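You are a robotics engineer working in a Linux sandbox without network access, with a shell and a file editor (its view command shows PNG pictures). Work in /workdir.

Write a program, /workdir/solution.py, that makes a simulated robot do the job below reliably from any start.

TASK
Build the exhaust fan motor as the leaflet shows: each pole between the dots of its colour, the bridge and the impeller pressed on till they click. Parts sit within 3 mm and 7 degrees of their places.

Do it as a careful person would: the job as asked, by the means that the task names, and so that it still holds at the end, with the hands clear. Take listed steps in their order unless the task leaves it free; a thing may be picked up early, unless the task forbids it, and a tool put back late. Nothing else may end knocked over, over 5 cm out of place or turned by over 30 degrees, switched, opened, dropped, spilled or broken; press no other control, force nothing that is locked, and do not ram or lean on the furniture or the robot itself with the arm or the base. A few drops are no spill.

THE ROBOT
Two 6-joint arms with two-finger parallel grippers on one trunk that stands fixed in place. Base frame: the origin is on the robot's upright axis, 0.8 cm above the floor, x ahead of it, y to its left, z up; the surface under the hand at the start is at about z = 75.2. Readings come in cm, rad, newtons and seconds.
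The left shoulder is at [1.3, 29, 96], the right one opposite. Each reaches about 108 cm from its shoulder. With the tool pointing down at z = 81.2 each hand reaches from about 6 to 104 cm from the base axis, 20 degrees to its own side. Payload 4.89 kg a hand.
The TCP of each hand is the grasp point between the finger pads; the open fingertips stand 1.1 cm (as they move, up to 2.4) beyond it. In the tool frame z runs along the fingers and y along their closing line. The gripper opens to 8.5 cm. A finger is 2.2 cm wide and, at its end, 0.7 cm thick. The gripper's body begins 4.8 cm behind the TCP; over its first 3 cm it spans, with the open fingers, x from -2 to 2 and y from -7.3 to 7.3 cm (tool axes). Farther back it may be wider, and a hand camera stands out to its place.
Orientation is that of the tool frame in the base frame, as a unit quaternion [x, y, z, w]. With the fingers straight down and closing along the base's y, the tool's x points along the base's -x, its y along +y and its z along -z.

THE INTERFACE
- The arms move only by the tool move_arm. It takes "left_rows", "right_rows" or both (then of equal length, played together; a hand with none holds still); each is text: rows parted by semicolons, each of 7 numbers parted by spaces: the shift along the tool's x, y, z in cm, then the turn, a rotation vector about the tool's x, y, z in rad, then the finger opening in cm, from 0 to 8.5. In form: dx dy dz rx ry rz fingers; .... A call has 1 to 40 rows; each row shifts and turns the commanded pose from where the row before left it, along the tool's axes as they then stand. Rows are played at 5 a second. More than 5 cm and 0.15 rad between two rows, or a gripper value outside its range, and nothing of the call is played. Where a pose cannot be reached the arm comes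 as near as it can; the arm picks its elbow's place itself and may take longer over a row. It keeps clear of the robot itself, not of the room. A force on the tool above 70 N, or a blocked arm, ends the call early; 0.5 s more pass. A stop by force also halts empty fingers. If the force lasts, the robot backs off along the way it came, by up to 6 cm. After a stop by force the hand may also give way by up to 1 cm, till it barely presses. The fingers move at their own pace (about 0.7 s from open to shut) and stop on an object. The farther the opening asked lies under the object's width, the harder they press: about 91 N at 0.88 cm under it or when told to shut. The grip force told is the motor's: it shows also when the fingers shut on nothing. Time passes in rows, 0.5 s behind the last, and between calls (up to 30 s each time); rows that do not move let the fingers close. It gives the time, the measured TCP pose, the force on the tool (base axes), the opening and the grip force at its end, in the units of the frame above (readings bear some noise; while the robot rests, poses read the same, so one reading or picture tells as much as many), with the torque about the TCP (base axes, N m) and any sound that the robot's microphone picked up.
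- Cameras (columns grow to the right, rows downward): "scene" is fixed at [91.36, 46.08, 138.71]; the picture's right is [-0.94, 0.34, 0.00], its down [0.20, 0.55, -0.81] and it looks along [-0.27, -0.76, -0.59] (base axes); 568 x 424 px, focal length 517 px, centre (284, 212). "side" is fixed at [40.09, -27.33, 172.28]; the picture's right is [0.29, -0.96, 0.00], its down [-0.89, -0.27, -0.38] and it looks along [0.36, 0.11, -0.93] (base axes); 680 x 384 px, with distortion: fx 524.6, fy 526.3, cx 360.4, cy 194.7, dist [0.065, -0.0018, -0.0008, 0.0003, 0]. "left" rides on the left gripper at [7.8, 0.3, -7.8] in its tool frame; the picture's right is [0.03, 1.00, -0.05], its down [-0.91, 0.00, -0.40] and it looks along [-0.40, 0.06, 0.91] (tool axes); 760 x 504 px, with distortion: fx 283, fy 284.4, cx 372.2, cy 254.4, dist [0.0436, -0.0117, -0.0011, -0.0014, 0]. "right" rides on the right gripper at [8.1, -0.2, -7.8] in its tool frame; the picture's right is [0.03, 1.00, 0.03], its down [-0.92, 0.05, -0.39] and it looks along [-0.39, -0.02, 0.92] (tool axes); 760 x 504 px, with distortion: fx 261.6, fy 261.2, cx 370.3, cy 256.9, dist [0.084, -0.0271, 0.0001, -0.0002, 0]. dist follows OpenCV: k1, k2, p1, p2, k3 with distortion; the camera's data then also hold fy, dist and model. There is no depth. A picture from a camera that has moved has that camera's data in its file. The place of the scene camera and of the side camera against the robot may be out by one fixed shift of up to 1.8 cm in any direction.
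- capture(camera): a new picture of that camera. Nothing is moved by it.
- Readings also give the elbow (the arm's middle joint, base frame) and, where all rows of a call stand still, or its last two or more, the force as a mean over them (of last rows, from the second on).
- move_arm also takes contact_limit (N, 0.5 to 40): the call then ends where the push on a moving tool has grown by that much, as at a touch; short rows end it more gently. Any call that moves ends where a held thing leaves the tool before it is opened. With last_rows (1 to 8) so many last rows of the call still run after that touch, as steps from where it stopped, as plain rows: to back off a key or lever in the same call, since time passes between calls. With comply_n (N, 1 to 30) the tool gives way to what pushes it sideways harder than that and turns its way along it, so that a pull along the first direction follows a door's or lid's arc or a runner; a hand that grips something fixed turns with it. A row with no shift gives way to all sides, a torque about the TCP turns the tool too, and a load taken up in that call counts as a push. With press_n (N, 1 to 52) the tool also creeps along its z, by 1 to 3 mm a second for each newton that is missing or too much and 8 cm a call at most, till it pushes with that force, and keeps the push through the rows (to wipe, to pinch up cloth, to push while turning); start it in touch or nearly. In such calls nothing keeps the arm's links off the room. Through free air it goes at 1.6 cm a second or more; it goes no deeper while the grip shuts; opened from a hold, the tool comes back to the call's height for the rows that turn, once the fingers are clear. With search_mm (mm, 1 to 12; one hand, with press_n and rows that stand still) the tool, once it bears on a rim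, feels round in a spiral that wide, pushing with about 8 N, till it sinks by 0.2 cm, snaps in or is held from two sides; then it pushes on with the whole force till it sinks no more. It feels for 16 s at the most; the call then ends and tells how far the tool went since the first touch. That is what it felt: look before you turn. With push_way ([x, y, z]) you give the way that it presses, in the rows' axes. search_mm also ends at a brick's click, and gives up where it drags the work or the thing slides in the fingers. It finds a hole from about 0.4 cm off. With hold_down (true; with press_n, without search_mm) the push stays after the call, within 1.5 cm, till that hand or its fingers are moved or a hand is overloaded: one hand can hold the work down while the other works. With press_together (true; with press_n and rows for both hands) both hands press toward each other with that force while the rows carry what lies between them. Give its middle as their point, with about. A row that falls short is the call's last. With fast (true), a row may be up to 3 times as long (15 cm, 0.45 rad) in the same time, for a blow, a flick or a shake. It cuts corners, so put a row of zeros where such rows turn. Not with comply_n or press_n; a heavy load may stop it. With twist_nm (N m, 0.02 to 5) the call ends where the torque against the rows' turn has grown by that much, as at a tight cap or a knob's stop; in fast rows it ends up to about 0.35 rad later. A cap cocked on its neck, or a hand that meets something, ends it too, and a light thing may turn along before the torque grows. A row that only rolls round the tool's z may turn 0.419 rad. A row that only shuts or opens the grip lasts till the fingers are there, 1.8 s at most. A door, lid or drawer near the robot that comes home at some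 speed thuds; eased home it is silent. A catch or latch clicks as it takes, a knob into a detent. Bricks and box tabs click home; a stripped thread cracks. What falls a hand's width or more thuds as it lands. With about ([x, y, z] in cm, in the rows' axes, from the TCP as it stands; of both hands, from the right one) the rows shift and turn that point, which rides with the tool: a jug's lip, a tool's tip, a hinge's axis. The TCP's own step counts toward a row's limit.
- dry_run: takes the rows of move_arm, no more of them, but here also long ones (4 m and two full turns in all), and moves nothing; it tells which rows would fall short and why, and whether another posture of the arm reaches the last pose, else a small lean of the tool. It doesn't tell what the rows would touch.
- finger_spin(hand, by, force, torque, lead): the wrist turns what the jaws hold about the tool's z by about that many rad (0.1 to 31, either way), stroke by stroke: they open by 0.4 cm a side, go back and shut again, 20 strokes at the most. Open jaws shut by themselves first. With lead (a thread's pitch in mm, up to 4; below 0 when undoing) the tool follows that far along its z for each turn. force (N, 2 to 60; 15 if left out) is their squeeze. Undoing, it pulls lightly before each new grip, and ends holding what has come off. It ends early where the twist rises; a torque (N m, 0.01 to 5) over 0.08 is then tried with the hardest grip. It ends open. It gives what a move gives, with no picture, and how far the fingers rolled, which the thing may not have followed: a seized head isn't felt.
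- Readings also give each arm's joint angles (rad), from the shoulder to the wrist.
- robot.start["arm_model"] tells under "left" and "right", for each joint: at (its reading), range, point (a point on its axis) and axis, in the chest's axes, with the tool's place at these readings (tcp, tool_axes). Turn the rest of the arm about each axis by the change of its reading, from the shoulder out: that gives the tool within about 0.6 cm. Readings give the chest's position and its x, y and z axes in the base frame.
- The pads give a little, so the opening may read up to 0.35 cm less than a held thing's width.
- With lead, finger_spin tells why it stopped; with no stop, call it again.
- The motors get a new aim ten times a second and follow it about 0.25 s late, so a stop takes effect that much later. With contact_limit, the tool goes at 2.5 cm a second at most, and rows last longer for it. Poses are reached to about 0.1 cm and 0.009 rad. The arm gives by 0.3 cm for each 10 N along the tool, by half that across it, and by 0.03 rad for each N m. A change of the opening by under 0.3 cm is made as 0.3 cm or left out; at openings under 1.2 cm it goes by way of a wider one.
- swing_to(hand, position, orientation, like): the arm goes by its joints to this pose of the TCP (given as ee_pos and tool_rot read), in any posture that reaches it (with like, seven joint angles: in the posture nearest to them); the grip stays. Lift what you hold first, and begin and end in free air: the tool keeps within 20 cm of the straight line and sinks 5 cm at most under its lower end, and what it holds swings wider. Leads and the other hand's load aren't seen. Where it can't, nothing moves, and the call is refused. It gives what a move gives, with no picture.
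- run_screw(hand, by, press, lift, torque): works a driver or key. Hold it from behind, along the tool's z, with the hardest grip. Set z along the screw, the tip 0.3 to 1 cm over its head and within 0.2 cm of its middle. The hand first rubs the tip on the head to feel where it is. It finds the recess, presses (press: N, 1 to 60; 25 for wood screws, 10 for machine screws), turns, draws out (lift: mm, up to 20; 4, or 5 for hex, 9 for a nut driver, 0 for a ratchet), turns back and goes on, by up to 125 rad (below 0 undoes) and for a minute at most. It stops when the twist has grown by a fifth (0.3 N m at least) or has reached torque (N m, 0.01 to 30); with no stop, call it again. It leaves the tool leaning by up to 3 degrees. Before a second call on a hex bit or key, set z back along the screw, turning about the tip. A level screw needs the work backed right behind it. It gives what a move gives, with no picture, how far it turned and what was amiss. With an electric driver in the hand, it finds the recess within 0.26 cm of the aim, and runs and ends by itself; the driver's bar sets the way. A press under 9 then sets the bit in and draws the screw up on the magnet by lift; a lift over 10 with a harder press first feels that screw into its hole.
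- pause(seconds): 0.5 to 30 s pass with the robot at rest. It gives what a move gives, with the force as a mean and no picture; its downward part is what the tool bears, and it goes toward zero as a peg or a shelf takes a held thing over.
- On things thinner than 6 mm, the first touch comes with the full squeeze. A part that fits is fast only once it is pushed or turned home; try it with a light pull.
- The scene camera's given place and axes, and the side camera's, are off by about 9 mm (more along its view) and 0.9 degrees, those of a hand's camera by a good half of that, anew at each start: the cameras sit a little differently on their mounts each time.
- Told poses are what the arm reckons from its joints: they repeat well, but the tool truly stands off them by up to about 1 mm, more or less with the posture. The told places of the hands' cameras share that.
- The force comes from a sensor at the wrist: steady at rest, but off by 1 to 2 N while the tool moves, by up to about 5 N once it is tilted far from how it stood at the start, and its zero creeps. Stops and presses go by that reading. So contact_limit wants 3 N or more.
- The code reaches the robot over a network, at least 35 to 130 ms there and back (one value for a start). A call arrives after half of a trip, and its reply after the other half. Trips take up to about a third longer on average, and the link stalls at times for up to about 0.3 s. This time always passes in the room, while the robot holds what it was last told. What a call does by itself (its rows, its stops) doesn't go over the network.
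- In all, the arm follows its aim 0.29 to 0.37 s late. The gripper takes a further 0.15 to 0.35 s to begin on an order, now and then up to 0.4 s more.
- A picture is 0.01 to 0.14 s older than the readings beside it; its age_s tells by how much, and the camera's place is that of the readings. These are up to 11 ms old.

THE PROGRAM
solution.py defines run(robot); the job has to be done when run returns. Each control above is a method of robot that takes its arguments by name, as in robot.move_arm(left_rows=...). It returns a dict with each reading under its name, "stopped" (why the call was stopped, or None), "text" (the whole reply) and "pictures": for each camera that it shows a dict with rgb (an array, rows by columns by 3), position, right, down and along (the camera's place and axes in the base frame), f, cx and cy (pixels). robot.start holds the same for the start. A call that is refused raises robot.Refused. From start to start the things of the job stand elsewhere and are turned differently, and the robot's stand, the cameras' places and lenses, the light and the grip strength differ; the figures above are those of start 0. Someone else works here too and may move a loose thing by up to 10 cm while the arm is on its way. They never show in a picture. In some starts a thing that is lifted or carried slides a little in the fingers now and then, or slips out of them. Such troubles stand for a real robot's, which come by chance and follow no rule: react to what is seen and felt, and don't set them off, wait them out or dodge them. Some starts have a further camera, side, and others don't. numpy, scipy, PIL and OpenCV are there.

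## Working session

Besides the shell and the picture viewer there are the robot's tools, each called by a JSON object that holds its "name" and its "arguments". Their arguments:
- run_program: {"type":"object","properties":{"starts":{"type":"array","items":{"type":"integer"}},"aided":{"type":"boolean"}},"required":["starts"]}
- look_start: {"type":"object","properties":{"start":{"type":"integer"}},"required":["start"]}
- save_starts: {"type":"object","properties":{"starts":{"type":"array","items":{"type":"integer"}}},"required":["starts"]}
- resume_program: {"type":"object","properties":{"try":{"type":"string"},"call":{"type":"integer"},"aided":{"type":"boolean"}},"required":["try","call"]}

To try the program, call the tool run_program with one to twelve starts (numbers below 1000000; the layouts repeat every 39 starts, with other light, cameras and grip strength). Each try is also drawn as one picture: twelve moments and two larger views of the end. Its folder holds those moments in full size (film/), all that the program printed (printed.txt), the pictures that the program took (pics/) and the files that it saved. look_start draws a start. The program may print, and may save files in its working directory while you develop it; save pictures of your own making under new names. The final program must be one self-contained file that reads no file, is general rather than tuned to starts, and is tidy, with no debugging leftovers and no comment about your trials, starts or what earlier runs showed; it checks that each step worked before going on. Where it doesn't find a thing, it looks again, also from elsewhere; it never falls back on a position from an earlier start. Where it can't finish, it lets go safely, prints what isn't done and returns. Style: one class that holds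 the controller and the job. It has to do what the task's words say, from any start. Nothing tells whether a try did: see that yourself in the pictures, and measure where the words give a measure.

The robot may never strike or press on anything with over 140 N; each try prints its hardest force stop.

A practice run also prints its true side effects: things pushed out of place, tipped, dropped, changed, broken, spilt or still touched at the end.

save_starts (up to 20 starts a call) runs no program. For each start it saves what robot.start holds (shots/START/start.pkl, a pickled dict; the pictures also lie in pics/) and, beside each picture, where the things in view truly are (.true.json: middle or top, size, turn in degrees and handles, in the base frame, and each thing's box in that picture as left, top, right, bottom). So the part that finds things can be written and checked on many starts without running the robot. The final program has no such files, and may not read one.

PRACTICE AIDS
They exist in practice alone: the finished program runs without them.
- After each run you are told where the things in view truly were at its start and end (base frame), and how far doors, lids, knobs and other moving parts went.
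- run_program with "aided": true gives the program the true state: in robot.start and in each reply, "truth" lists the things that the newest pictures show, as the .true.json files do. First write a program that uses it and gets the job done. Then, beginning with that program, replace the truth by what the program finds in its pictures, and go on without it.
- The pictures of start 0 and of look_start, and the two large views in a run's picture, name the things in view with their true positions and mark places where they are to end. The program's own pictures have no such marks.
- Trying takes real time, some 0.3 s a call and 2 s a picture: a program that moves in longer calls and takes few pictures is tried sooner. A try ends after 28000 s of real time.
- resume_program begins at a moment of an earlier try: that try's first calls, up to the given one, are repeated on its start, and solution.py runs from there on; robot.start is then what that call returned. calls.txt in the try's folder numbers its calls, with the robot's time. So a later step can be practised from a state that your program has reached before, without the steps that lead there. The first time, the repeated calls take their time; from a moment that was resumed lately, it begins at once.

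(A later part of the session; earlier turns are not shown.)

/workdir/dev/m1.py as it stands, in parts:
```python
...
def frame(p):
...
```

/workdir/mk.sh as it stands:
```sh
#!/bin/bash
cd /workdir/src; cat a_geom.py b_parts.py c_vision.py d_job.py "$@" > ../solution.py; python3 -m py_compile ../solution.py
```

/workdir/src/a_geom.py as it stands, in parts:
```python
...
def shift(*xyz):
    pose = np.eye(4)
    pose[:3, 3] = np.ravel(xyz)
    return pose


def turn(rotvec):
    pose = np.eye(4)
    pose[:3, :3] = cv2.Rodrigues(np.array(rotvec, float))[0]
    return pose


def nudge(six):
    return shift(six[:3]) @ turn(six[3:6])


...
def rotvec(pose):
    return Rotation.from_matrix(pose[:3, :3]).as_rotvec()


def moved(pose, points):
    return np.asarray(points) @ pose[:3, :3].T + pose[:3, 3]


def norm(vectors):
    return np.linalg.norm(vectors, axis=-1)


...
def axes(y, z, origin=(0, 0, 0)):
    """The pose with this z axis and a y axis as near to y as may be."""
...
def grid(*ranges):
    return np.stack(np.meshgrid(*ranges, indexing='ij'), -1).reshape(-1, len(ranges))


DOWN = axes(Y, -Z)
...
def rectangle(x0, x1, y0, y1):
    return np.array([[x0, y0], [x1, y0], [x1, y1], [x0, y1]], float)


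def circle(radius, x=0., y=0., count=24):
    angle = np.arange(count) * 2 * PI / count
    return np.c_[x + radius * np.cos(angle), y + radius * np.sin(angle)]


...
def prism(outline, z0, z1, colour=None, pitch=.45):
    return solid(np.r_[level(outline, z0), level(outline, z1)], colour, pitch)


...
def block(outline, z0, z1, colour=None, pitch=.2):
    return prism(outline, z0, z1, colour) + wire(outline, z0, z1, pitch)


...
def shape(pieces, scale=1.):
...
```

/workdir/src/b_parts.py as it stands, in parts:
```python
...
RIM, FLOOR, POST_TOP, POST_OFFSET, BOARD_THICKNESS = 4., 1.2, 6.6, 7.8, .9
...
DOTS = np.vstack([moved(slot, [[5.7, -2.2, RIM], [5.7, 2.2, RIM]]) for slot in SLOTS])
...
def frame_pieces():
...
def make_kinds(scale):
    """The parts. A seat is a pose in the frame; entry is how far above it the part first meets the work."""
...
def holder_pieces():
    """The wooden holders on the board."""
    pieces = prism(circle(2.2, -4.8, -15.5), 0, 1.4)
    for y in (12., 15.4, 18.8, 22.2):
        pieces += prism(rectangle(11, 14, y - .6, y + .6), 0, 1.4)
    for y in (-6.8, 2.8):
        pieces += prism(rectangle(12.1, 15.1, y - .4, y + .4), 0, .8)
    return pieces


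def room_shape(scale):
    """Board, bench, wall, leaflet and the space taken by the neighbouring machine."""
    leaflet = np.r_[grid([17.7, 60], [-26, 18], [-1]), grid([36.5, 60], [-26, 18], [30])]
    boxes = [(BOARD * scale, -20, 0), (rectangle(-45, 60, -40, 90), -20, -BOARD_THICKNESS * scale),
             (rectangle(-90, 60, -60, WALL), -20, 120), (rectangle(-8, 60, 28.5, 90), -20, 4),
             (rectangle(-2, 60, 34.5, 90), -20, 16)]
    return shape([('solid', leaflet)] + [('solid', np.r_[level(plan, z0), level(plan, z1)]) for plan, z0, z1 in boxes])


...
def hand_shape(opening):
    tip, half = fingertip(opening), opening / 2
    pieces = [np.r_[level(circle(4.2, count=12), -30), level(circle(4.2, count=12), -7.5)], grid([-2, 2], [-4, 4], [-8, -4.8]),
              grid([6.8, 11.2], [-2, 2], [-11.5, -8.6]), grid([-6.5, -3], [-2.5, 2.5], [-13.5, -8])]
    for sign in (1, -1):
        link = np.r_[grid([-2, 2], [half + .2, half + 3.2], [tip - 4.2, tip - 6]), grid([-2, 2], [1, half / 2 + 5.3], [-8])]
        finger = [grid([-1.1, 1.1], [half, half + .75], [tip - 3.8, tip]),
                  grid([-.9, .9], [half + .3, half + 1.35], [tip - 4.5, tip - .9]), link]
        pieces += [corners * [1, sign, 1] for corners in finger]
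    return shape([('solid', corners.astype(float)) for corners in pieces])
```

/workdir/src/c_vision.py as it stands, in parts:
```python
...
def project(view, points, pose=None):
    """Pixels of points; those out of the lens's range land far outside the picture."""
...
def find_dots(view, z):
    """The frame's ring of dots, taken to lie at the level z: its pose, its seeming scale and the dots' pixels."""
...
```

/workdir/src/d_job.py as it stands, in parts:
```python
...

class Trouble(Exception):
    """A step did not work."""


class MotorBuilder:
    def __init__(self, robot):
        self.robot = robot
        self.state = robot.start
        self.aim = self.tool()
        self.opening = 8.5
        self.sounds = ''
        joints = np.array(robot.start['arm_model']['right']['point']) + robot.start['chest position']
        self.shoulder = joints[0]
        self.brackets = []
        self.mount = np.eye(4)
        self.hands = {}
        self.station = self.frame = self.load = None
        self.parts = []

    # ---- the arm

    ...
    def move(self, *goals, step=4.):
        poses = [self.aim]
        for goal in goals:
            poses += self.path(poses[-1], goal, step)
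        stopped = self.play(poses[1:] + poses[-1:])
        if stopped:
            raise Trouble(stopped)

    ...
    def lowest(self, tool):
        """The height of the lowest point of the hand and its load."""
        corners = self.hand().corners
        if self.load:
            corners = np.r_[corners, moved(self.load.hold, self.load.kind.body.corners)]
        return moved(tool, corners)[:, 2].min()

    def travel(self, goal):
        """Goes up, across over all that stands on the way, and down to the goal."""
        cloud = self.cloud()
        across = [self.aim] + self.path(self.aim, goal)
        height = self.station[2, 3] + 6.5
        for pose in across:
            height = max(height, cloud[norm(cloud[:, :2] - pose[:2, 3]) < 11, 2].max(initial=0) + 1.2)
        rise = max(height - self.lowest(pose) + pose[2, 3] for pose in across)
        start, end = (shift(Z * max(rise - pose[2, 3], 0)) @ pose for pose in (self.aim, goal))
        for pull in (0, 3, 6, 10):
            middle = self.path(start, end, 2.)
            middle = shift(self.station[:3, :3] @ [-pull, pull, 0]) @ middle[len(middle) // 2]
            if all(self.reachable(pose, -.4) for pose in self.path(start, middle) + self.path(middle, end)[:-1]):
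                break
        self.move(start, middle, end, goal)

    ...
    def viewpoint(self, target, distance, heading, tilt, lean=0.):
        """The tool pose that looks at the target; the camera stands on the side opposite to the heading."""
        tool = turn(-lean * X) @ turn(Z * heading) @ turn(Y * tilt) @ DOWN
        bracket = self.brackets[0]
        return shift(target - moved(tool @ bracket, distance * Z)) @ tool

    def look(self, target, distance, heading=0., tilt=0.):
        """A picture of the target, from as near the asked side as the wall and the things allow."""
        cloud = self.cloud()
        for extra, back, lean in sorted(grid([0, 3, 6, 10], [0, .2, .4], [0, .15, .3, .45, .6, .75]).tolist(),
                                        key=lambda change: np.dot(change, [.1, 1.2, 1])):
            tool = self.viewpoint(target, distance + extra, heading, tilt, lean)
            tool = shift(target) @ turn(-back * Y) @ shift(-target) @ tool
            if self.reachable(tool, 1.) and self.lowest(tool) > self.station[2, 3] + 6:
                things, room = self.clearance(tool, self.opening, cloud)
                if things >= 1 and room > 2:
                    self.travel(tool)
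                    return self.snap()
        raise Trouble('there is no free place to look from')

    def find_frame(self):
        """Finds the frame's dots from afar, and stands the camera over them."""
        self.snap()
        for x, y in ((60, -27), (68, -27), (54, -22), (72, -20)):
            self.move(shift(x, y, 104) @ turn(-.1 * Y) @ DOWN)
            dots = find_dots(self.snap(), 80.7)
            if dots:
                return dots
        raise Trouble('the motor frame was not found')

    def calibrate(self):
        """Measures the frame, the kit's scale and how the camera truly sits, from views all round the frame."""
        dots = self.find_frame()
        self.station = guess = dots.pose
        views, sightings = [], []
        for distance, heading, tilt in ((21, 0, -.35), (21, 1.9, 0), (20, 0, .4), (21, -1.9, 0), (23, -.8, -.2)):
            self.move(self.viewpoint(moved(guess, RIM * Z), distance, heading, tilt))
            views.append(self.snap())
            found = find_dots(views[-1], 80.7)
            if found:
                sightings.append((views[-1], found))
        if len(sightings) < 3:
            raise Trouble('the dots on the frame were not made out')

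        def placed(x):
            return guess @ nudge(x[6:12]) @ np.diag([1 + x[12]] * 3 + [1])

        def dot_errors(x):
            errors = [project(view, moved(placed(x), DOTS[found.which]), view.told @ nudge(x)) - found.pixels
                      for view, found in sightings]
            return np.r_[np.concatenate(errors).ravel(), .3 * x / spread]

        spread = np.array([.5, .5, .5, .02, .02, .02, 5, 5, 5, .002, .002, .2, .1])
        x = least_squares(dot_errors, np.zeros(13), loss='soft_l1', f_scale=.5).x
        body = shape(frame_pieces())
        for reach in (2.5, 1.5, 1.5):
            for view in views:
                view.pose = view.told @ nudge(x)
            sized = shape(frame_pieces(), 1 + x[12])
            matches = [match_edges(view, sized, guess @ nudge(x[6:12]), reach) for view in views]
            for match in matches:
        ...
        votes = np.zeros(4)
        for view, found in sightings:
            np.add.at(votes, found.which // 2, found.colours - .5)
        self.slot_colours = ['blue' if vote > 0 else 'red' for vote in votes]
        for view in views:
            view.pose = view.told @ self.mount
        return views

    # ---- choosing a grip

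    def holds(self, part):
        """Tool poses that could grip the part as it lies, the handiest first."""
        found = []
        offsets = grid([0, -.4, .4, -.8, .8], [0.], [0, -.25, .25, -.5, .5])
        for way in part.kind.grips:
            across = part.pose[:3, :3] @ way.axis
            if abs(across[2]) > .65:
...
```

View /workdir/pics/m.png

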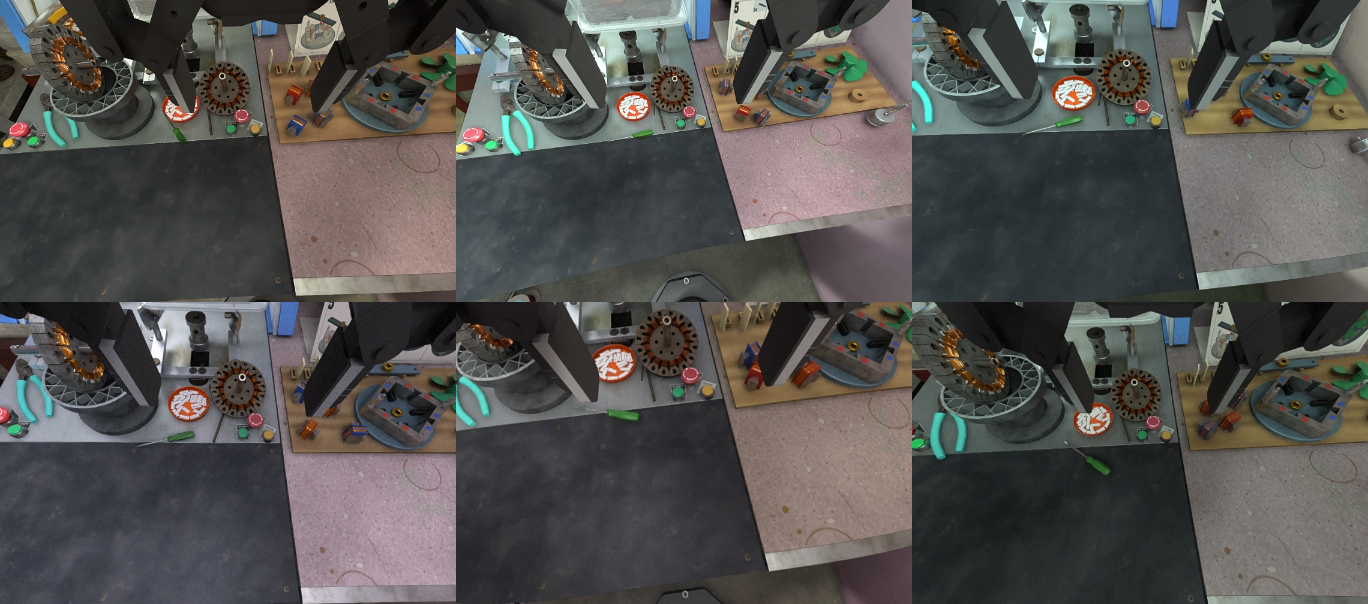

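```bash
cd /workdir; python3 - <<'EOF'
s=open('src/d_job.py').read()
a=s.index('    def find_frame(self)'); b=s.index('    # ---- choosing a grip')
s=s[:a]+'''    def find_frame(self):
        """A first picture of the frame's dots, from afar."""
        for x, y in ((60, -27), (68, -27), (54, -22), (72, -20)):
            self.move(shift(x, y, 104) @ turn(-.1 * Y) @ DOWN)
            view = self.snap()
            dots = find_dots(view, ROUGH_RIM_HEIGHT)
            if dots:
                self.station = self.frame = dots.pose
                return view
        raise Trouble('the motor frame was not found')

    def calibrate(self, views):
        """Measures the frame, the kit's scale and how the camera truly sits, on the frame's dots."""
        sightings = [(view, find_dots(view, self.frame[2, 3] + RIM)) for view in views]
        sightings = [(view, dots) for view, dots in sightings if dots and norm((dots.pose - self.frame)[:2, 3]) < 4]
        if len(sightings) < 3:
            raise Trouble('the dots on the frame were not made out')
        spread = np.array([.5, .5, 1, .02, .02, .02, 5, 5, 5, .002, .002, .2, .1])

        def errors(x):
            places = moved(self.station @ nudge(x[6:12]), DOTS * (1 + x[12]))
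            misses = [project(view, places[dots.which], view.told @ nudge(x)) - dots.pixels for view, dots in sightings]
            return np.r_[np.concatenate(misses).ravel(), .3 * x / spread]

        x = least_squares(errors, np.zeros(13), loss='soft_l1', f_scale=.3).x
        self.mount, self.frame, self.scale = nudge(x), self.station @ nudge(x[6:12]), 1 + x[12]
        self.station = axes(self.frame[:3, 1], Z, self.frame[:3, 3])
        self.frame_body, self.holders = shape(frame_pieces(), self.scale), shape(holder_pieces(), self.scale)
        self.room, self.kinds = room_shape(self.scale), make_kinds(self.scale)
        votes = np.zeros(4)
        for view, dots in sightings:
            np.add.at(votes, dots.which // 2, dots.colours - .5)
        self.slot_colours = ['blue' if vote > 0 else 'red' for vote in votes]
        for view in views:
            view.pose = view.told @ self.mount

    def survey(self):
        """Pictures of the whole work place."""
        return [self.look(moved(self.station, [x, y, 2]), distance, heading, tilt) for x, y, distance, heading, tilt in SURVEY]

    def get_bearings(self):
        self.robot.move_arm(left_rows=';'.join(['3 3 -1.2 0 0 0 8.5'] * 5))
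        views = [self.find_frame()]
        for distance, heading in ((24, -1.9), (20, 1.9), (17.5, .6)):
            self.move(self.viewpoint(moved(self.frame, RIM * Z), distance, heading, .1))
            views.append(self.snap())
        self.calibrate(views)
        views += self.survey()
        self.calibrate(views)
        return views

'''+s[b:]
s=s.replace('''class Trouble(''','''ROUGH_RIM_HEIGHT = 80.7
SURVEY = [(4, 16, 22, 1.3, 0), (6, 15, 22, 0, .4), (5, 17, 22, -.6, 0), (-9, -7, 23, -.9, .3), (-9, -13, 23, -1.6, 0),
          (6, -12, 23, -.4, .1)]


class Trouble(''')
s=s.replace("height = self.station[2, 3] + 6.5","height = self.station[2, 3] + self.headroom").replace("self.lowest(tool) > self.station[2, 3] + 6:","self.lowest(tool) > self.station[2, 3] + self.headroom - .5:").replace("        self.parts = []\n","        self.parts = []\n        self.headroom = 12.\n")
open('src/d_job.py','w').write(s)
s=open('src/b_parts.py').read()
a=s.index("    pieces = prism(circle(2.2, -4.8"); b=s.index("def room_shape")
s=s[:a]+'''    pieces = prism(circle(2., -4.8, -15.5), 0, 1.3)
    for y in (11.4, 15., 18.6, 22.2):
        pieces += block(rectangle(10.6, 13.8, y - .67, y + .67), 0, 1., pitch=.3)
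    for y in (-7., 3.):
        pieces += block(rectangle(12.1, 15.3, y - .4, y + .4), 0, .78, pitch=.3)
    return pieces


'''+s[b:]
s=s.replace('''        finger = [grid([-1.1, 1.1], [half, half + .75], [tip - 3.8, tip]),
                  grid([-.9, .9], [half + .3, half + 1.35], [tip - 4.5, tip - .9]), link]
''','''        back = np.r_[grid([-.8, .8], [half + .3, half + 1.2], [tip - .3]), grid([-.8, .8], [half + 1.5], [tip - .65]),
                     grid([-.8, .8], [half + .3, half + 1.65], [tip - 4.5])]
        finger = [grid([-1.1, 1.1], [half, half + .75], [tip - 3.8, tip]), back, link]
''')
open('src/b_parts.py','w').write(s)
EOF
cat > src/y_dev.py <<'EOF'

import pickle, time
np.set_printoptions(precision=3, suppress=True, linewidth=200)
def six(T): return np.r_[T[:3,3],rotvec(T)].round(3)
def log(*a): print(*a,file=open('log.txt','a'))
class Dev(MotorBuilder):
    n=1; tag=''
    def play(s,poses,**o):
        r=super().play(poses,**o); s.n+=(len(poses)+39)//40; st=s.state
        extra=[l for l in st['text'].split('\n') if not l.startswith(('left','right_','right joints','chest','clock','truth'))]
        if o or r or extra: log(f'  #{s.n}',o,'at',st['right_ee_pos'],'F',st['right_ft_force'],'M',st['right_moment'],'g',st['right_grip_width'],st['right_grip_force'],str(extra)[:330].replace('the force on the tool changed by as much as was asked; the commanded pose now lies on the row\'s line, as far along as the tool got','CONTACT'))
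        return r
    def snap(s):
        v=super().snap(); s.n+=1; v.n=s.n
        d={k:x for k,x in vars(v).items() if k not in('image','maps')}; d['image']=v.image.astype(np.uint8); d['tag']=s.tag
        pickle.dump(d,open(f'v{s.n:04d}.pkl','wb')); return v
EOF
cat > src/z_e2.py <<'EOF'
def run(robot):
    s=Dev(robot); s.get_bearings()
    print('mount',six(s.mount),'frame',six(s.frame),round(s.scale,3),[round(t['size'][0]/17.6,3) for t in robot.start['truth'] if 'bridge' in t['name']],s.slot_colours)
    pickle.dump(dict(mount=s.mount,frame=s.frame,scale=s.scale,truth=robot.start['truth']),open('cal.pkl','wb'))
EOF
./mk.sh y_dev.py z_e2.py
```

```text
(no output)
```

{"name": "run_program", "arguments": {"starts": [2,3,31,24,35,12,18,29,10,23], "aided": true}}

```text
start 2: the program ran to its end; ended at 39 s after 21 calls; force stops 0; side effects: none; picture: runs/007_start2/film.png
truly, at the start (base frame, cm): red wound pole middle [84.0, -19.0, 78.6], turned 41.0 degrees; fibre separator middle [93.3, -10.4, 79.1], turned -166.0 degrees; blue wound pole middle [85.6, -9.9, 78.6], turned -99.0 degrees; fibre separator middle [93.6, -13.1, 79.1], turned -177.0 degrees; red wound pole middle [76.4, -13.1, 78.6], turned -30.0 degrees; fibre separator middle [91.5, -15.9, 79.1], turned 177.0 degrees; blue wound pole middle [75.0, -17.7, 78.6], turned 47.0 degrees; fibre separator middle [94.2, -21.1, 79.1], turned -176.0 degrees; cage rotor middle [72.8, -48.9, 80.6], turned 130.0 degrees; bearing bridge middle [97.6, -31.7, 78.2], turned -83.0 degrees; green impeller middle [92.4, -48.3, 78.1], turned -173.0 degrees; small green screwdriver middle [71.3, 18.4, 76.5], turned 102.0 degrees; right start button middle [74.7, 4.4, 76.8], slid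 to -0.0 (shut 0.0, open 0.4); motor frame middle [83.9, -31.3, 80.4], turned -83.0 degrees; right emergency stop head middle [77.5, 1.9, 78.1], turned to -0.0 degrees (shut 0.0, open 45.0); right emergency stop middle [77.5, 1.9, 77.7], slid to -0.0 (shut 0.0, open 0.5)
truly, at the end (base frame, cm): red wound pole middle [84.0, -19.0, 78.6], turned 41.0 degrees; fibre separator middle [93.3, -10.4, 79.1], turned -166.0 degrees; blue wound pole middle [85.6, -9.9, 78.6], turned -99.0 degrees; fibre separator middle [93.6, -13.1, 79.1], turned -177.0 degrees; red wound pole middle [76.4, -13.1, 78.6], turned -30.0 degrees; fibre separator middle [91.5, -15.9, 79.1], turned 177.0 degrees; blue wound pole middle [75.0, -17.7, 78.6], turned 47.0 degrees; fibre separator middle [94.2, -21.1, 79.1], turned -176.0 degrees; cage rotor middle [72.8, -48.9, 80.6], turned 130.0 degrees; bearing bridge middle [97.6, -31.7, 78.2], turned -83.0 degrees; green impeller middle [92.4, -48.3, 78.1], turned -173.0 degrees; motor frame middle [83.9, -31.3, 80.4], turned -83.0 degrees; exhaust fan board middle [87.1, -31.0, 76.9], turned -83.0 degrees; exhaust fan leaflet middle [111.8, -32.1, 89.0], turned -83.0 degrees
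truly, parts that move: right start button slides from 0 (shut) to 4 (open) mm: -0 at the start, -0 to -0 on the way, -0 at the end; right emergency stop head turns from 0 (shut) to 45 (open) degrees: -0 at the start, -0 to -0 on the way, -0 at the end; right emergency stop slides from 0 (shut) to 5 (open) mm: -0 at the start, -0 to -0 on the way, -0 at the end; right pause button slides from 0 (shut) to 4 (open) mm: -0 at the start, -0 to -0 on the way, -0 at the end
mount [ 0.621  0.003  0.088 -0.001 -0.003 -0.008] frame [ 83.915 -31.344  76.731  -0.     -0.001   0.116] 1.001 [1.0] ['blue', 'red', 'blue', 'red']

start 3: the program ran to its end; ended at 39 s after 21 calls; force stops 0; side effects: none; picture: runs/007_start3/film.png
truly, at the start (base frame, cm): red wound pole middle [82.4, -12.8, 78.7], turned 61.0 degrees; fibre separator middle [90.7, -5.9, 79.2], turned 177.0 degrees; blue wound pole middle [75.4, -4.9, 78.7], turned -75.0 degrees; fibre separator middle [88.1, -8.2, 79.2], turned -177.0 degrees; red wound pole middle [73.5, -16.5, 78.7], turned -172.0 degrees; fibre separator middle [91.0, -12.9, 79.2], turned -160.0 degrees; blue wound pole middle [80.3, -8.2, 78.7], turned 51.0 degrees; fibre separator middle [91.3, -16.0, 79.2], turned -167.0 degrees; cage rotor middle [66.1, -44.9, 78.0], turned -74.0 degrees; bearing bridge middle [94.2, -27.8, 78.3], turned -84.0 degrees; green impeller middle [88.8, -43.7, 78.2], turned -174.0 degrees; right start button middle [72.3, 8.8, 76.9], slid to -0.0 (shut 0.0, open 0.4); right emergency stop head middle [75.1, 6.2, 78.3], turned to -0.0 degrees (shut 0.0, open 45.0); right pause button middle [72.4, 3.0, 76.9], slid to -0.0 (shut 0.0, open 0.4); right emergency stop middle [75.1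, 6.2, 77.9], slid to -0.0 (shut 0.0, open 0.5); small green screwdriver middle [69.9, 25.2, 76.7], turned 113.0 degrees
truly, at the end (base frame, cm): red wound pole middle [82.4, -12.8, 78.7], turned 61.0 degrees; fibre separator middle [90.7, -5.9, 79.2], turned 177.0 degrees; blue wound pole middle [75.4, -4.9, 78.7], turned -75.0 degrees; fibre separator middle [88.1, -8.2, 79.2], turned -177.0 degrees; red wound pole middle [73.5, -16.5, 78.7], turned -172.0 degrees; fibre separator middle [91.0, -12.9, 79.2], turned -160.0 degrees; blue wound pole middle [80.3, -8.2, 78.7], turned 51.0 degrees; fibre separator middle [91.3, -16.0, 79.2], turned -167.0 degrees; cage rotor middle [66.1, -44.9, 78.0], turned -74.0 degrees; bearing bridge middle [94.2, -27.8, 78.3], turned -84.0 degrees; green impeller middle [88.8, -43.7, 78.2], turned -174.0 degrees; motor frame middle [80.8, -27.1, 80.5], turned -84.0 degrees; exhaust fan board middle [83.9, -26.8, 77.0], turned -84.0 degrees; exhaust fan leaflet middle [108.4, -30.0, 89.2], turned -86.0 degrees; right pause button middle [72.4, 3.0, 76.9], slid to -0.0 (shut 0.0, open 0.4)
truly, parts that move: right start button slides from 0 (shut) to 4 (open) mm: -0 at the start, -0 to -0 on the way, -0 at the end; right emergency stop head turns from 0 (shut) to 45 (open) degrees: -0 at the start, -0 to -0 on the way, -0 at the end; right pause button slides from 0 (shut) to 4 (open) mm: -0 at the start, -0 to -0 on the way, -0 at the end; right emergency stop slides from 0 (shut) to 5 (open) mm: -0 at the start, -0 to -0 on the way, -0 at the end
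mount [-0.137  0.053  0.752 -0.005  0.002  0.01 ] frame [ 80.845 -27.135  76.396   0.      0.001   0.093] 0.972 [0.972] ['blue', 'red', 'blue', 'red']

start 31: the program ran to its end; ended at 40 s after 21 calls; force stops 0; side effects: none; picture: runs/007_start31/film.png
truly, at the start (base frame, cm): red wound pole middle [67.6, -20.7, 78.6], turned -84.0 degrees; fibre separator middle [77.1, -11.5, 79.1], turned -178.0 degrees; blue wound pole middle [66.8, -13.2, 78.6], turned -19.0 degrees; fibre separator middle [73.5, -18.2, 79.1], turned 172.0 degrees; red wound pole middle [58.3, -22.9, 78.6], turned -77.0 degrees; fibre separator middle [75.5, -20.5, 79.1], turned -179.0 degrees; blue wound pole middle [55.9, -15.8, 78.6], turned 54.0 degrees; fibre separator middle [75.7, -22.5, 79.1], turned -170.0 degrees; cage rotor middle [47.2, -51.3, 77.9], turned 92.0 degrees; bearing bridge middle [77.4, -37.9, 78.2], turned -89.0 degrees; green impeller middle [70.5, -54.3, 78.1], turned -179.0 degrees; slot liner middle [83.4, 2.7, 96.0], turned -101.0 degrees; slot liner middle [83.0, 7.7, 96.0], turned -89.0 degrees; right emergency stop head middle [60.1, -2.5, 78.0], turned to -0.0 degrees (shut 0.0, open 45.0); right emergency stop middle [60.1, -2.5, 77.6], slid to -0.0 (shut 0.0, open 0.5); rusty wound stator middle [66.2, 1.3, 81.7], turned -157.0 degrees
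truly, at the end (base frame, cm): red wound pole middle [67.6, -20.7, 78.6], turned -84.0 degrees; fibre separator middle [77.1, -11.5, 79.1], turned -178.0 degrees; blue wound pole middle [66.8, -13.2, 78.6], turned -19.0 degrees; fibre separator middle [73.5, -18.2, 79.1], turned 172.0 degrees; red wound pole middle [58.3, -22.9, 78.6], turned -77.0 degrees; fibre separator middle [75.5, -20.5, 79.1], turned -179.0 degrees; blue wound pole middle [55.9, -15.8, 78.6], turned 54.0 degrees; fibre separator middle [75.7, -22.5, 79.1], turned -170.0 degrees; cage rotor middle [47.2, -51.3, 77.9], turned 92.0 degrees; bearing bridge middle [77.4, -37.9, 78.2], turned -89.0 degrees; green impeller middle [70.5, -54.3, 78.1], turned -179.0 degrees; motor frame middle [63.4, -36.2, 80.5], turned -89.0 degrees; exhaust fan board middle [66.7, -36.1, 76.8], turned -89.0 degrees; exhaust fan leaflet middle [91.2, -39.5, 88.9], turned -89.0 degrees; wound stator middle [64.8, 31.8, 89.8], turned 133.0 degrees; small green screwdriver middle [54.6, 13.3, 76.4], turned 122.0 degrees
truly, parts that move: right emergency stop head turns from 0 (shut) to 45 (open) degrees: -0 at the start, -0 to -0 on the way, -0 at the end; right emergency stop slides from 0 (shut) to 5 (open) mm: -0 at the start, -0 to -0 on the way, -0 at the end; right start button slides from 0 (shut) to 4 (open) mm: -0 at the start, -0 to -0 on the way, -0 at the end; right pause button slides from 0 (shut) to 4 (open) mm: -0 at the start, -0 to -0 on the way, -0 at the end
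mount [ 0.375 -0.054 -0.141 -0.005  0.011  0.01 ] frame [ 63.44  -36.249  76.51    0.     -0.001   0.026] 1.027 [1.028] ['blue', 'red', 'blue', 'red']

start 24: the program ran to its end; ended at 41 s after 21 calls; force stops 0; side effects: none; picture: runs/007_start24/film.png
truly, at the start (base frame, cm): red wound pole middle [58.3, -13.5, 78.8], turned 140.0 degrees; fibre separator middle [77.8, -9.8, 79.3], turned -165.0 degrees; blue wound pole middle [61.5, -19.4, 78.8], turned 79.0 degrees; fibre separator middle [79.4, -12.9, 79.3], turned -163.0 degrees; red wound pole middle [68.9, -12.7, 78.8], turned 150.0 degrees; fibre separator middle [75.9, -17.0, 79.3], turned -177.0 degrees; blue wound pole middle [66.2, -17.7, 78.8], turned 52.0 degrees; fibre separator middle [77.3, -20.7, 79.3], turned -174.0 degrees; cage rotor middle [64.1, -49.5, 81.8], turned -175.0 degrees; bearing bridge middle [81.0, -34.6, 78.5], turned -85.0 degrees; green impeller middle [75.4, -50.8, 78.4], turned -175.0 degrees; right emergency stop head middle [62.0, -0.4, 78.4], turned to -0.0 degrees (shut 0.0, open 45.0); right emergency stop middle [62.0, -0.4, 78.0], slid to -0.0 (shut 0.0, open 0.5); right pause button middle [59.3, -3.7, 77.0], slid to -0.0 (shut 0.0, open 0.4); right start button middle [59.3, 2.1, 77.0], slid to -0.0 (shut 0.0, open 0.4); small green screwdriver middle [54.6, 10.1, 82.6], turned 167.0 degrees
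truly, at the end (base frame, cm): red wound pole middle [58.3, -13.5, 78.8], turned 140.0 degrees; fibre separator middle [77.8, -9.8, 79.3], turned -165.0 degrees; blue wound pole middle [61.5, -19.4, 78.8], turned 79.0 degrees; fibre separator middle [79.4, -12.9, 79.3], turned -163.0 degrees; red wound pole middle [68.9, -12.7, 78.8], turned 150.0 degrees; fibre separator middle [75.9, -17.0, 79.3], turned -177.0 degrees; blue wound pole middle [66.2, -17.7, 78.8], turned 52.0 degrees; fibre separator middle [77.3, -20.7, 79.3], turned -174.0 degrees; cage rotor middle [64.1, -49.5, 81.8], turned -175.0 degrees; bearing bridge middle [81.0, -34.6, 78.5], turned -85.0 degrees; green impeller middle [75.4, -50.8, 78.4], turned -175.0 degrees; motor frame middle [67.4, -33.8, 80.6], turned -85.0 degrees; exhaust fan board middle [70.6, -33.6, 77.1], turned -85.0 degrees; exhaust fan leaflet middle [95.3, -35.4, 89.3], turned -85.0 degrees; small green screwdriver middle [54.6, 10.1, 82.6], turned 167.0 degrees; wound stator middle [64.6, 34.1, 90.1], turned 136.0 degrees
truly, parts that move: right emergency stop head turns from 0 (shut) to 45 (open) degrees: -0 at the start, -0 to -0 on the way, -0 at the end; right emergency stop slides from 0 (shut) to 5 (open) mm: -0 at the start, -0 to -0 on the way, -0 at the end; right pause button slides from 0 (shut) to 4 (open) mm: -0 at the start, -0 to -0 on the way, -0 at the end; right start button slides from 0 (shut) to 4 (open) mm: -0 at the start, -0 to -0 on the way, -0 at the end
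mount [ 0.015  0.145 -0.343 -0.003  0.001  0.001] frame [ 67.466 -33.827  76.947   0.001  -0.001   0.087] 0.986 [0.983] ['blue', 'red', 'blue', 'red']

start 35: the program ran to its end; ended at 40 s after 21 calls; force stops 0; side effects: none; picture: runs/007_start35/film.png
truly, at the start (base frame, cm): red wound pole middle [61.5, -12.1, 79.2], turned 62.0 degrees; fibre separator middle [78.3, -10.3, 79.7], turned -175.0 degrees; blue wound pole middle [66.1, -12.3, 79.2], turned -128.0 degrees; fibre separator middle [78.0, -12.5, 79.7], turned -176.0 degrees; red wound pole middle [61.4, -22.4, 79.2], turned 165.0 degrees; fibre separator middle [78.5, -16.5, 79.7], turned -170.0 degrees; blue wound pole middle [69.0, -20.9, 79.2], turned 103.0 degrees; fibre separator middle [80.3, -22.4, 79.7], turned -177.0 degrees; cage rotor middle [60.1, -49.6, 82.1], turned -179.0 degrees; bearing bridge middle [81.9, -34.8, 78.7], turned -85.0 degrees; green impeller middle [76.1, -51.5, 78.6], turned -175.0 degrees; motor frame middle [67.9, -33.9, 81.0], turned -85.0 degrees; right emergency stop head middle [62.6, -0.5, 78.6], turned to -0.0 degrees (shut 0.0, open 45.0); right pause button middle [59.9, -3.7, 77.2], slid to -0.0 (shut 0.0, open 0.4); right emergency stop middle [62.6, -0.5, 78.2], slid to -0.0 (shut 0.0, open 0.5); right start button middle [59.8, 2.1, 77.2], slid to -0.0 (shut 0.0, open 0.4)
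truly, at the end (base frame, cm): red wound pole middle [61.5, -12.1, 79.2], turned 62.0 degrees; fibre separator middle [78.3, -10.3, 79.7], turned -175.0 degrees; blue wound pole middle [66.1, -12.3, 79.2], turned -128.0 degrees; fibre separator middle [78.0, -12.5, 79.7], turned -176.0 degrees; red wound pole middle [61.4, -22.4, 79.2], turned 165.0 degrees; fibre separator middle [78.5, -16.5, 79.7], turned -170.0 degrees; blue wound pole middle [69.0, -20.9, 79.2], turned 103.0 degrees; fibre separator middle [80.3, -22.4, 79.7], turned -177.0 degrees; cage rotor middle [60.1, -49.6, 82.1], turned -179.0 degrees; bearing bridge middle [81.9, -34.8, 78.7], turned -85.0 degrees; green impeller middle [76.1, -51.5, 78.6], turned -175.0 degrees; motor frame middle [67.9, -33.9, 81.0], turned -85.0 degrees; exhaust fan board middle [71.1, -33.7, 77.4], turned -85.0 degrees; exhaust fan leaflet middle [95.8, -35.5, 89.5], turned -85.0 degrees; right pause button middle [59.9, -3.7, 77.2], slid to -0.0 (shut 0.0, open 0.4)
truly, parts that move: right emergency stop head turns from 0 (shut) to 45 (open) degrees: -0 at the start, -0 to -0 on the way, -0 at the end; right pause button slides from 0 (shut) to 4 (open) mm: -0 at the start, -0 to -0 on the way, -0 at the end; right emergency stop slides from 0 (shut) to 5 (open) mm: -0 at the start, -0 to -0 on the way, -0 at the end; right start button slides from 0 (shut) to 4 (open) mm: -0 at the start, -0 to -0 on the way, -0 at the end
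mount [-0.035 -0.612  0.488  0.002  0.    -0.006] frame [ 67.86  -33.927  77.086   0.001  -0.001   0.087] 1.022 [1.023] ['blue', 'red', 'blue', 'red']

start 12: the program ran to its end; ended at 40 s after 21 calls; force stops 0; side effects: none; picture: runs/007_start12/film.png
truly, at the start (base frame, cm): red wound pole middle [83.7, -21.3, 79.2], turned 164.0 degrees; fibre separator middle [94.2, -10.1, 79.6], turned -169.0 degrees; blue wound pole middle [74.7, -19.6, 79.2], turned 161.0 degrees; fibre separator middle [93.4, -14.8, 79.6], turned -178.0 degrees; red wound pole middle [83.1, -10.3, 79.2], turned 47.0 degrees; fibre separator middle [93.1, -16.5, 79.6], turned -176.0 degrees; blue wound pole middle [74.4, -11.9, 79.2], turned -72.0 degrees; fibre separator middle [93.7, -21.7, 79.6], turned -178.0 degrees; cage rotor middle [73.2, -47.3, 81.1], turned 32.0 degrees; bearing bridge middle [95.5, -34.6, 78.8], turned -88.0 degrees; green impeller middle [89.2, -50.2, 78.7], turned -178.0 degrees; right start button middle [75.9, 3.2, 77.4], slid to -0.0 (shut 0.0, open 0.4); right pause button middle [75.6, -2.6, 77.4], slid to -0.0 (shut 0.0, open 0.4); right emergency stop head middle [78.5, 0.5, 78.8], turned to -0.0 degrees (shut 0.0, open 45.0); small green screwdriver middle [74.1, 16.4, 77.1], turned 81.0 degrees; right emergency stop middle [78.5, 0.5, 78.3], slid to -0.0 (shut 0.0, open 0.5)
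truly, at the end (base frame, cm): red wound pole middle [83.7, -21.3, 79.2], turned 164.0 degrees; fibre separator middle [94.2, -10.1, 79.6], turned -169.0 degrees; blue wound pole middle [74.7, -19.6, 79.2], turned 161.0 degrees; fibre separator middle [93.4, -14.8, 79.6], turned -178.0 degrees; red wound pole middle [83.1, -10.3, 79.2], turned 47.0 degrees; fibre separator middle [93.1, -16.5, 79.6], turned -176.0 degrees; blue wound pole middle [74.4, -11.9, 79.2], turned -72.0 degrees; fibre separator middle [93.7, -21.7, 79.6], turned -178.0 degrees; cage rotor middle [73.2, -47.3, 81.1], turned 32.0 degrees; bearing bridge middle [95.5, -34.6, 78.8], turned -88.0 degrees; green impeller middle [89.2, -50.2, 78.7], turned -178.0 degrees; motor frame middle [82.3, -33.2, 80.9], turned -88.0 degrees; exhaust fan board middle [85.4, -33.1, 77.5], turned -88.0 degrees; exhaust fan leaflet middle [109.2, -36.5, 89.6], turned -88.0 degrees
truly, parts that move: right start button slides from 0 (shut) to 4 (open) mm: -0 at the start, -0 to -0 on the way, -0 at the end; right pause button slides from 0 (shut) to 4 (open) mm: -0 at the start, -0 to -0 on the way, -0 at the end; right emergency stop head turns from 0 (shut) to 45 (open) degrees: -0 at the start, -0 to -0 on the way, -0 at the end; right emergency stop slides from 0 (shut) to 5 (open) mm: -0 at the start, -0 to -0 on the way, -0 at the end
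mount [ 0.607  0.113  0.427  0.008  0.002 -0.003] frame [ 82.265 -33.185  77.311  -0.     -0.001   0.038] 0.968 [0.966] ['blue', 'red', 'blue', 'red']

start 18: the program ran to its end; ended at 40 s after 21 calls; force stops 0; side effects: none; picture: runs/007_start18/film.png
truly, at the start (base frame, cm): red wound pole middle [75.5, -23.6, 79.2], turned 10.0 degrees; fibre separator middle [83.6, -11.8, 79.7], turned 180.0 degrees; blue wound pole middle [68.7, -23.7, 79.2], turned -109.0 degrees; fibre separator middle [83.3, -18.2, 79.7], turned -169.0 degrees; red wound pole middle [74.9, -13.6, 79.2], turned -155.0 degrees; fibre separator middle [83.2, -21.7, 79.7], turned -168.0 degrees; blue wound pole middle [69.6, -15.6, 79.2], turned -135.0 degrees; fibre separator middle [85.3, -24.7, 79.7], turned 177.0 degrees; cage rotor middle [62.1, -51.1, 81.1], turned 124.0 degrees; bearing bridge middle [87.6, -36.5, 78.8], turned -86.0 degrees; green impeller middle [81.9, -52.5, 78.7], turned -176.0 degrees; right emergency stop head middle [69.1, -2.1, 78.8], turned to -0.0 degrees (shut 0.0, open 45.0); right start button middle [66.3, 0.5, 77.4], slid to -0.0 (shut 0.0, open 0.4); right emergency stop middle [69.1, -2.1, 78.3], slid to -0.0 (shut 0.0, open 0.5); right pause button middle [66.4, -5.3, 77.4], slid to -0.0 (shut 0.0, open 0.4); small green screwdriver middle [61.2, 15.8, 77.2], turned 81.0 degrees
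truly, at the end (base frame, cm): red wound pole middle [75.5, -23.6, 79.2], turned 10.0 degrees; fibre separator middle [83.6, -11.8, 79.7], turned 180.0 degrees; blue wound pole middle [68.7, -23.7, 79.2], turned -109.0 degrees; fibre separator middle [83.3, -18.2, 79.7], turned -169.0 degrees; red wound pole middle [74.9, -13.6, 79.2], turned -155.0 degrees; fibre separator middle [83.2, -21.7, 79.7], turned -168.0 degrees; blue wound pole middle [69.6, -15.6, 79.2], turned -135.0 degrees; fibre separator middle [85.3, -24.7, 79.7], turned 177.0 degrees; cage rotor middle [62.1, -51.1, 81.1], turned 124.0 degrees; bearing bridge middle [87.6, -36.5, 78.8], turned -86.0 degrees; green impeller middle [81.9, -52.5, 78.7], turned -176.0 degrees; motor frame middle [74.2, -35.6, 81.0], turned -86.0 degrees; exhaust fan board middle [77.3, -35.3, 77.5], turned -86.0 degrees; exhaust fan leaflet middle [101.5, -37.5, 89.6], turned -87.0 degrees; wound stator middle [72.0, 32.4, 90.5], turned 136.0 degrees; small green screwdriver middle [61.2, 15.8, 77.2], turned 81.0 degrees
truly, parts that move: right emergency stop head turns from 0 (shut) to 45 (open) degrees: -0 at the start, -0 to -0 on the way, -0 at the end; right start button slides from 0 (shut) to 4 (open) mm: -0 at the start, -0 to -0 on the way, -0 at the end; right emergency stop slides from 0 (shut) to 5 (open) mm: -0 at the start, -0 to -0 on the way, -0 at the end; right pause button slides from 0 (shut) to 4 (open) mm: -0 at the start, -0 to -0 on the way, -0 at the end
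mount [-0.073  0.321  0.041 -0.001  0.003  0.003] frame [ 74.201 -35.566  77.181   0.001  -0.001   0.077] 0.979 [0.977] ['blue', 'red', 'blue', 'red']

start 29: the program ran to its end; ended at 40 s after 21 calls; force stops 0; side effects: none; picture: runs/007_start29/film.png
truly, at the start (base frame, cm): red wound pole middle [70.3, -34.9, 78.8], turned 3.0 degrees; fibre separator middle [82.8, -24.2, 79.3], turned -176.0 degrees; blue wound pole middle [64.2, -29.8, 78.8], turned 115.0 degrees; fibre separator middle [84.0, -28.0, 79.3], turned -180.0 degrees; red wound pole middle [64.9, -24.3, 78.8], turned 16.0 degrees; fibre separator middle [83.5, -31.3, 79.3], turned 180.0 degrees; blue wound pole middle [71.7, -26.1, 78.8], turned -126.0 degrees; fibre separator middle [81.9, -37.3, 79.3], turned 179.0 degrees; cage rotor middle [54.8, -50.0, 80.8], turned 169.0 degrees; bearing bridge middle [83.1, -50.3, 78.4], turned -92.0 degrees; green impeller middle [75.2, -66.2, 78.3], turned 178.0 degrees; small green screwdriver middle [65.4, 1.8, 76.7], turned 63.0 degrees; right start button middle [65.9, -10.9, 76.8], slid to -0.0 (shut 0.0, open 0.4); right pause button middle [65.2, -16.6, 76.8], slid to -0.0 (shut 0.0, open 0.4); right emergency stop head middle [68.3, -13.8, 78.2], turned to -0.0 degrees (shut 0.0, open 45.0); right emergency stop middle [68.3, -13.8, 77.8], slid to -0.0 (shut 0.0, open 0.5)
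truly, at the end (base frame, cm): red wound pole middle [70.3, -34.9, 78.8], turned 3.0 degrees; fibre separator middle [82.8, -24.2, 79.3], turned -176.0 degrees; blue wound pole middle [64.2, -29.8, 78.8], turned 115.0 degrees; fibre separator middle [84.0, -28.0, 79.3], turned -180.0 degrees; red wound pole middle [64.9, -24.3, 78.8], turned 16.0 degrees; fibre separator middle [83.5, -31.3, 79.3], turned 180.0 degrees; blue wound pole middle [71.7, -26.1, 78.8], turned -126.0 degrees; fibre separator middle [81.9, -37.3, 79.3], turned 179.0 degrees; cage rotor middle [54.8, -50.0, 80.8], turned 169.0 degrees; bearing bridge middle [83.1, -50.3, 78.4], turned -92.0 degrees; green impeller middle [75.2, -66.2, 78.3], turned 178.0 degrees; motor frame middle [69.2, -47.6, 80.7], turned -92.0 degrees; exhaust fan board middle [72.5, -47.8, 77.0], turned -92.0 degrees; exhaust fan leaflet middle [96.8, -52.8, 89.1], turned -92.0 degrees
truly, parts that move: right start button slides from 0 (shut) to 4 (open) mm: -0 at the start, -0 to -0 on the way, -0 at the end; right pause button slides from 0 (shut) to 4 (open) mm: -0 at the start, -0 to -0 on the way, -0 at the end; right emergency stop head turns from 0 (shut) to 45 (open) degrees: -0 at the start, -0 to -0 on the way, -0 at the end; right emergency stop slides from 0 (shut) to 5 (open) mm: -0 at the start, -0 to -0 on the way, -0 at the end
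mount [-0.142  0.034  0.89  -0.011 -0.003  0.002] frame [ 69.196 -47.684  76.749  -0.     -0.001  -0.044] 1.03 [1.028] ['blue', 'red', 'blue', 'red']

start 10: the program ran to its end; ended at 40 s after 21 calls; force stops 0; side effects: none; picture: runs/007_start10/film.png
truly, at the start (base frame, cm): red wound pole middle [67.6, -14.5, 79.7], turned 35.0 degrees; fibre separator middle [84.9, -5.0, 80.2], turned -164.0 degrees; blue wound pole middle [76.2, -8.8, 79.7], turned 133.0 degrees; fibre separator middle [86.4, -8.4, 80.2], turned -162.0 degrees; red wound pole middle [74.8, -17.0, 79.7], turned 18.0 degrees; fibre separator middle [84.6, -12.2, 80.2], turned -178.0 degrees; blue wound pole middle [67.9, -9.7, 79.7], turned 96.0 degrees; fibre separator middle [85.5, -17.2, 80.2], turned -177.0 degrees; cage rotor middle [59.9, -41.0, 81.7], turned 56.0 degrees; bearing bridge middle [87.6, -30.9, 79.3], turned -87.0 degrees; green impeller middle [81.2, -47.3, 79.2], turned -177.0 degrees; right pause button middle [66.8, 1.0, 77.8], slid to -0.0 (shut 0.0, open 0.4); right emergency stop head middle [69.6, 4.1, 79.1], turned to -0.0 degrees (shut 0.0, open 45.0); right emergency stop middle [69.6, 4.1, 78.7], slid to -0.0 (shut 0.0, open 0.5); right start button middle [66.9, 6.8, 77.8], slid to -0.0 (shut 0.0, open 0.4); rusty wound stator middle [75.6, 8.1, 82.8], turned -156.0 degrees
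truly, at the end (base frame, cm): red wound pole middle [67.6, -14.5, 79.7], turned 35.0 degrees; fibre separator middle [84.9, -5.0, 80.2], turned -164.0 degrees; blue wound pole middle [76.2, -8.8, 79.7], turned 133.0 degrees; fibre separator middle [86.4, -8.4, 80.2], turned -162.0 degrees; red wound pole middle [74.8, -17.0, 79.7], turned 18.0 degrees; fibre separator middle [84.6, -12.2, 80.2], turned -178.0 degrees; blue wound pole middle [67.9, -9.7, 79.7], turned 96.0 degrees; fibre separator middle [85.5, -17.2, 80.2], turned -177.0 degrees; cage rotor middle [59.9, -41.0, 81.7], turned 56.0 degrees; bearing bridge middle [87.6, -30.9, 79.3], turned -87.0 degrees; green impeller middle [81.2, -47.3, 79.2], turned -177.0 degrees; motor frame middle [73.6, -29.5, 81.5], turned -87.0 degrees; exhaust fan board middle [76.9, -29.3, 77.9], turned -87.0 degrees; exhaust fan leaflet middle [101.5, -32.1, 90.0], turned -87.0 degrees; right pause button middle [66.8, 1.0, 77.8], slid to -0.0 (shut 0.0, open 0.4); small green screwdriver middle [61.5, 21.6, 77.5], turned 139.0 degrees
truly, parts that move: right pause button slides from 0 (shut) to 4 (open) mm: -0 at the start, -0 to -0 on the way, -0 at the end; right emergency stop head turns from 0 (shut) to 45 (open) degrees: -0 at the start, -0 to -0 on the way, -0 at the end; right emergency stop slides from 0 (shut) to 5 (open) mm: -0 at the start, -0 to -0 on the way, -0 at the end; right start button slides from 0 (shut) to 4 (open) mm: -0 at the start, -0 to -0 on the way, -0 at the end
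mount [ 0.23  -0.252 -0.247 -0.011  0.003 -0.01 ] frame [ 73.595 -29.5    77.633   0.      0.      0.049] 1.023 [1.023] ['blue', 'red', 'blue', 'red']

start 23: the program ran to its end; ended at 40 s after 21 calls; force stops 0; side effects: none; picture: runs/007_start23/film.png
truly, at the start (base frame, cm): red wound pole middle [66.8, -25.3, 78.2], turned -154.0 degrees; fibre separator middle [86.2, -19.1, 78.7], turned 165.0 degrees; blue wound pole middle [68.6, -20.2, 78.2], turned -95.0 degrees; fibre separator middle [87.1, -21.8, 78.7], turned 175.0 degrees; red wound pole middle [77.2, -16.8, 78.2], turned 6.0 degrees; fibre separator middle [86.8, -25.5, 78.7], turned 175.0 degrees; blue wound pole middle [76.2, -25.3, 78.2], turned 68.0 degrees; fibre separator middle [85.2, -27.2, 78.7], turned 166.0 degrees; cage rotor middle [56.1, -50.1, 77.4], turned 60.0 degrees; bearing bridge middle [86.7, -43.1, 77.8], turned -95.0 degrees; green impeller middle [78.0, -58.7, 77.7], turned 175.0 degrees; small green screwdriver middle [70.3, 9.3, 76.0], turned 49.0 degrees; right start button middle [71.2, -3.0, 76.2], slid to -0.0 (shut 0.0, open 0.4); right emergency stop head middle [73.5, -6.0, 77.6], turned to -0.0 degrees (shut 0.0, open 45.0); right pause button middle [70.3, -8.7, 76.2], slid to -0.0 (shut 0.0, open 0.4); right emergency stop middle [73.5, -6.0, 77.2], slid to -0.0 (shut 0.0, open 0.5)
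truly, at the end (base frame, cm): red wound pole middle [66.8, -25.3, 78.2], turned -154.0 degrees; fibre separator middle [86.2, -19.1, 78.7], turned 165.0 degrees; blue wound pole middle [68.6, -20.2, 78.2], turned -95.0 degrees; fibre separator middle [87.1, -21.8, 78.7], turned 175.0 degrees; red wound pole middle [77.2, -16.8, 78.2], turned 6.0 degrees; fibre separator middle [86.8, -25.5, 78.7], turned 175.0 degrees; blue wound pole middle [76.2, -25.3, 78.2], turned 68.0 degrees; fibre separator middle [85.2, -27.2, 78.7], turned 166.0 degrees; cage rotor middle [56.1, -50.1, 77.4], turned 60.0 degrees; bearing bridge middle [86.7, -43.1, 77.8], turned -95.0 degrees; green impeller middle [78.0, -58.7, 77.7], turned 175.0 degrees; motor frame middle [72.9, -39.8, 80.0], turned -95.0 degrees; exhaust fan board middle [76.2, -40.1, 76.4], turned -95.0 degrees; exhaust fan leaflet middle [100.2, -46.2, 88.5], turned -95.0 degrees; small green screwdriver middle [70.3, 9.3, 76.0], turned 49.0 degrees
truly, parts that move: right start button slides from 0 (shut) to 4 (open) mm: -0 at the start, -0 to -0 on the way, -0 at the end; right emergency stop head turns from 0 (shut) to 45 (open) degrees: -0 at the start, -0 to -0 on the way, -0 at the end; right pause button slides from 0 (shut) to 4 (open) mm: -0 at the start, -0 to -0 on the way, -0 at the end; right emergency stop slides from 0 (shut) to 5 (open) mm: -0 at the start, -0 to -0 on the way, -0 at the end
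mount [-0.326 -0.332 -0.537  0.006 -0.009  0.01 ] frame [ 72.992 -39.855  76.18    0.     -0.002  -0.087] 1.032 [1.034] ['blue', 'red', 'blue', 'red']
```

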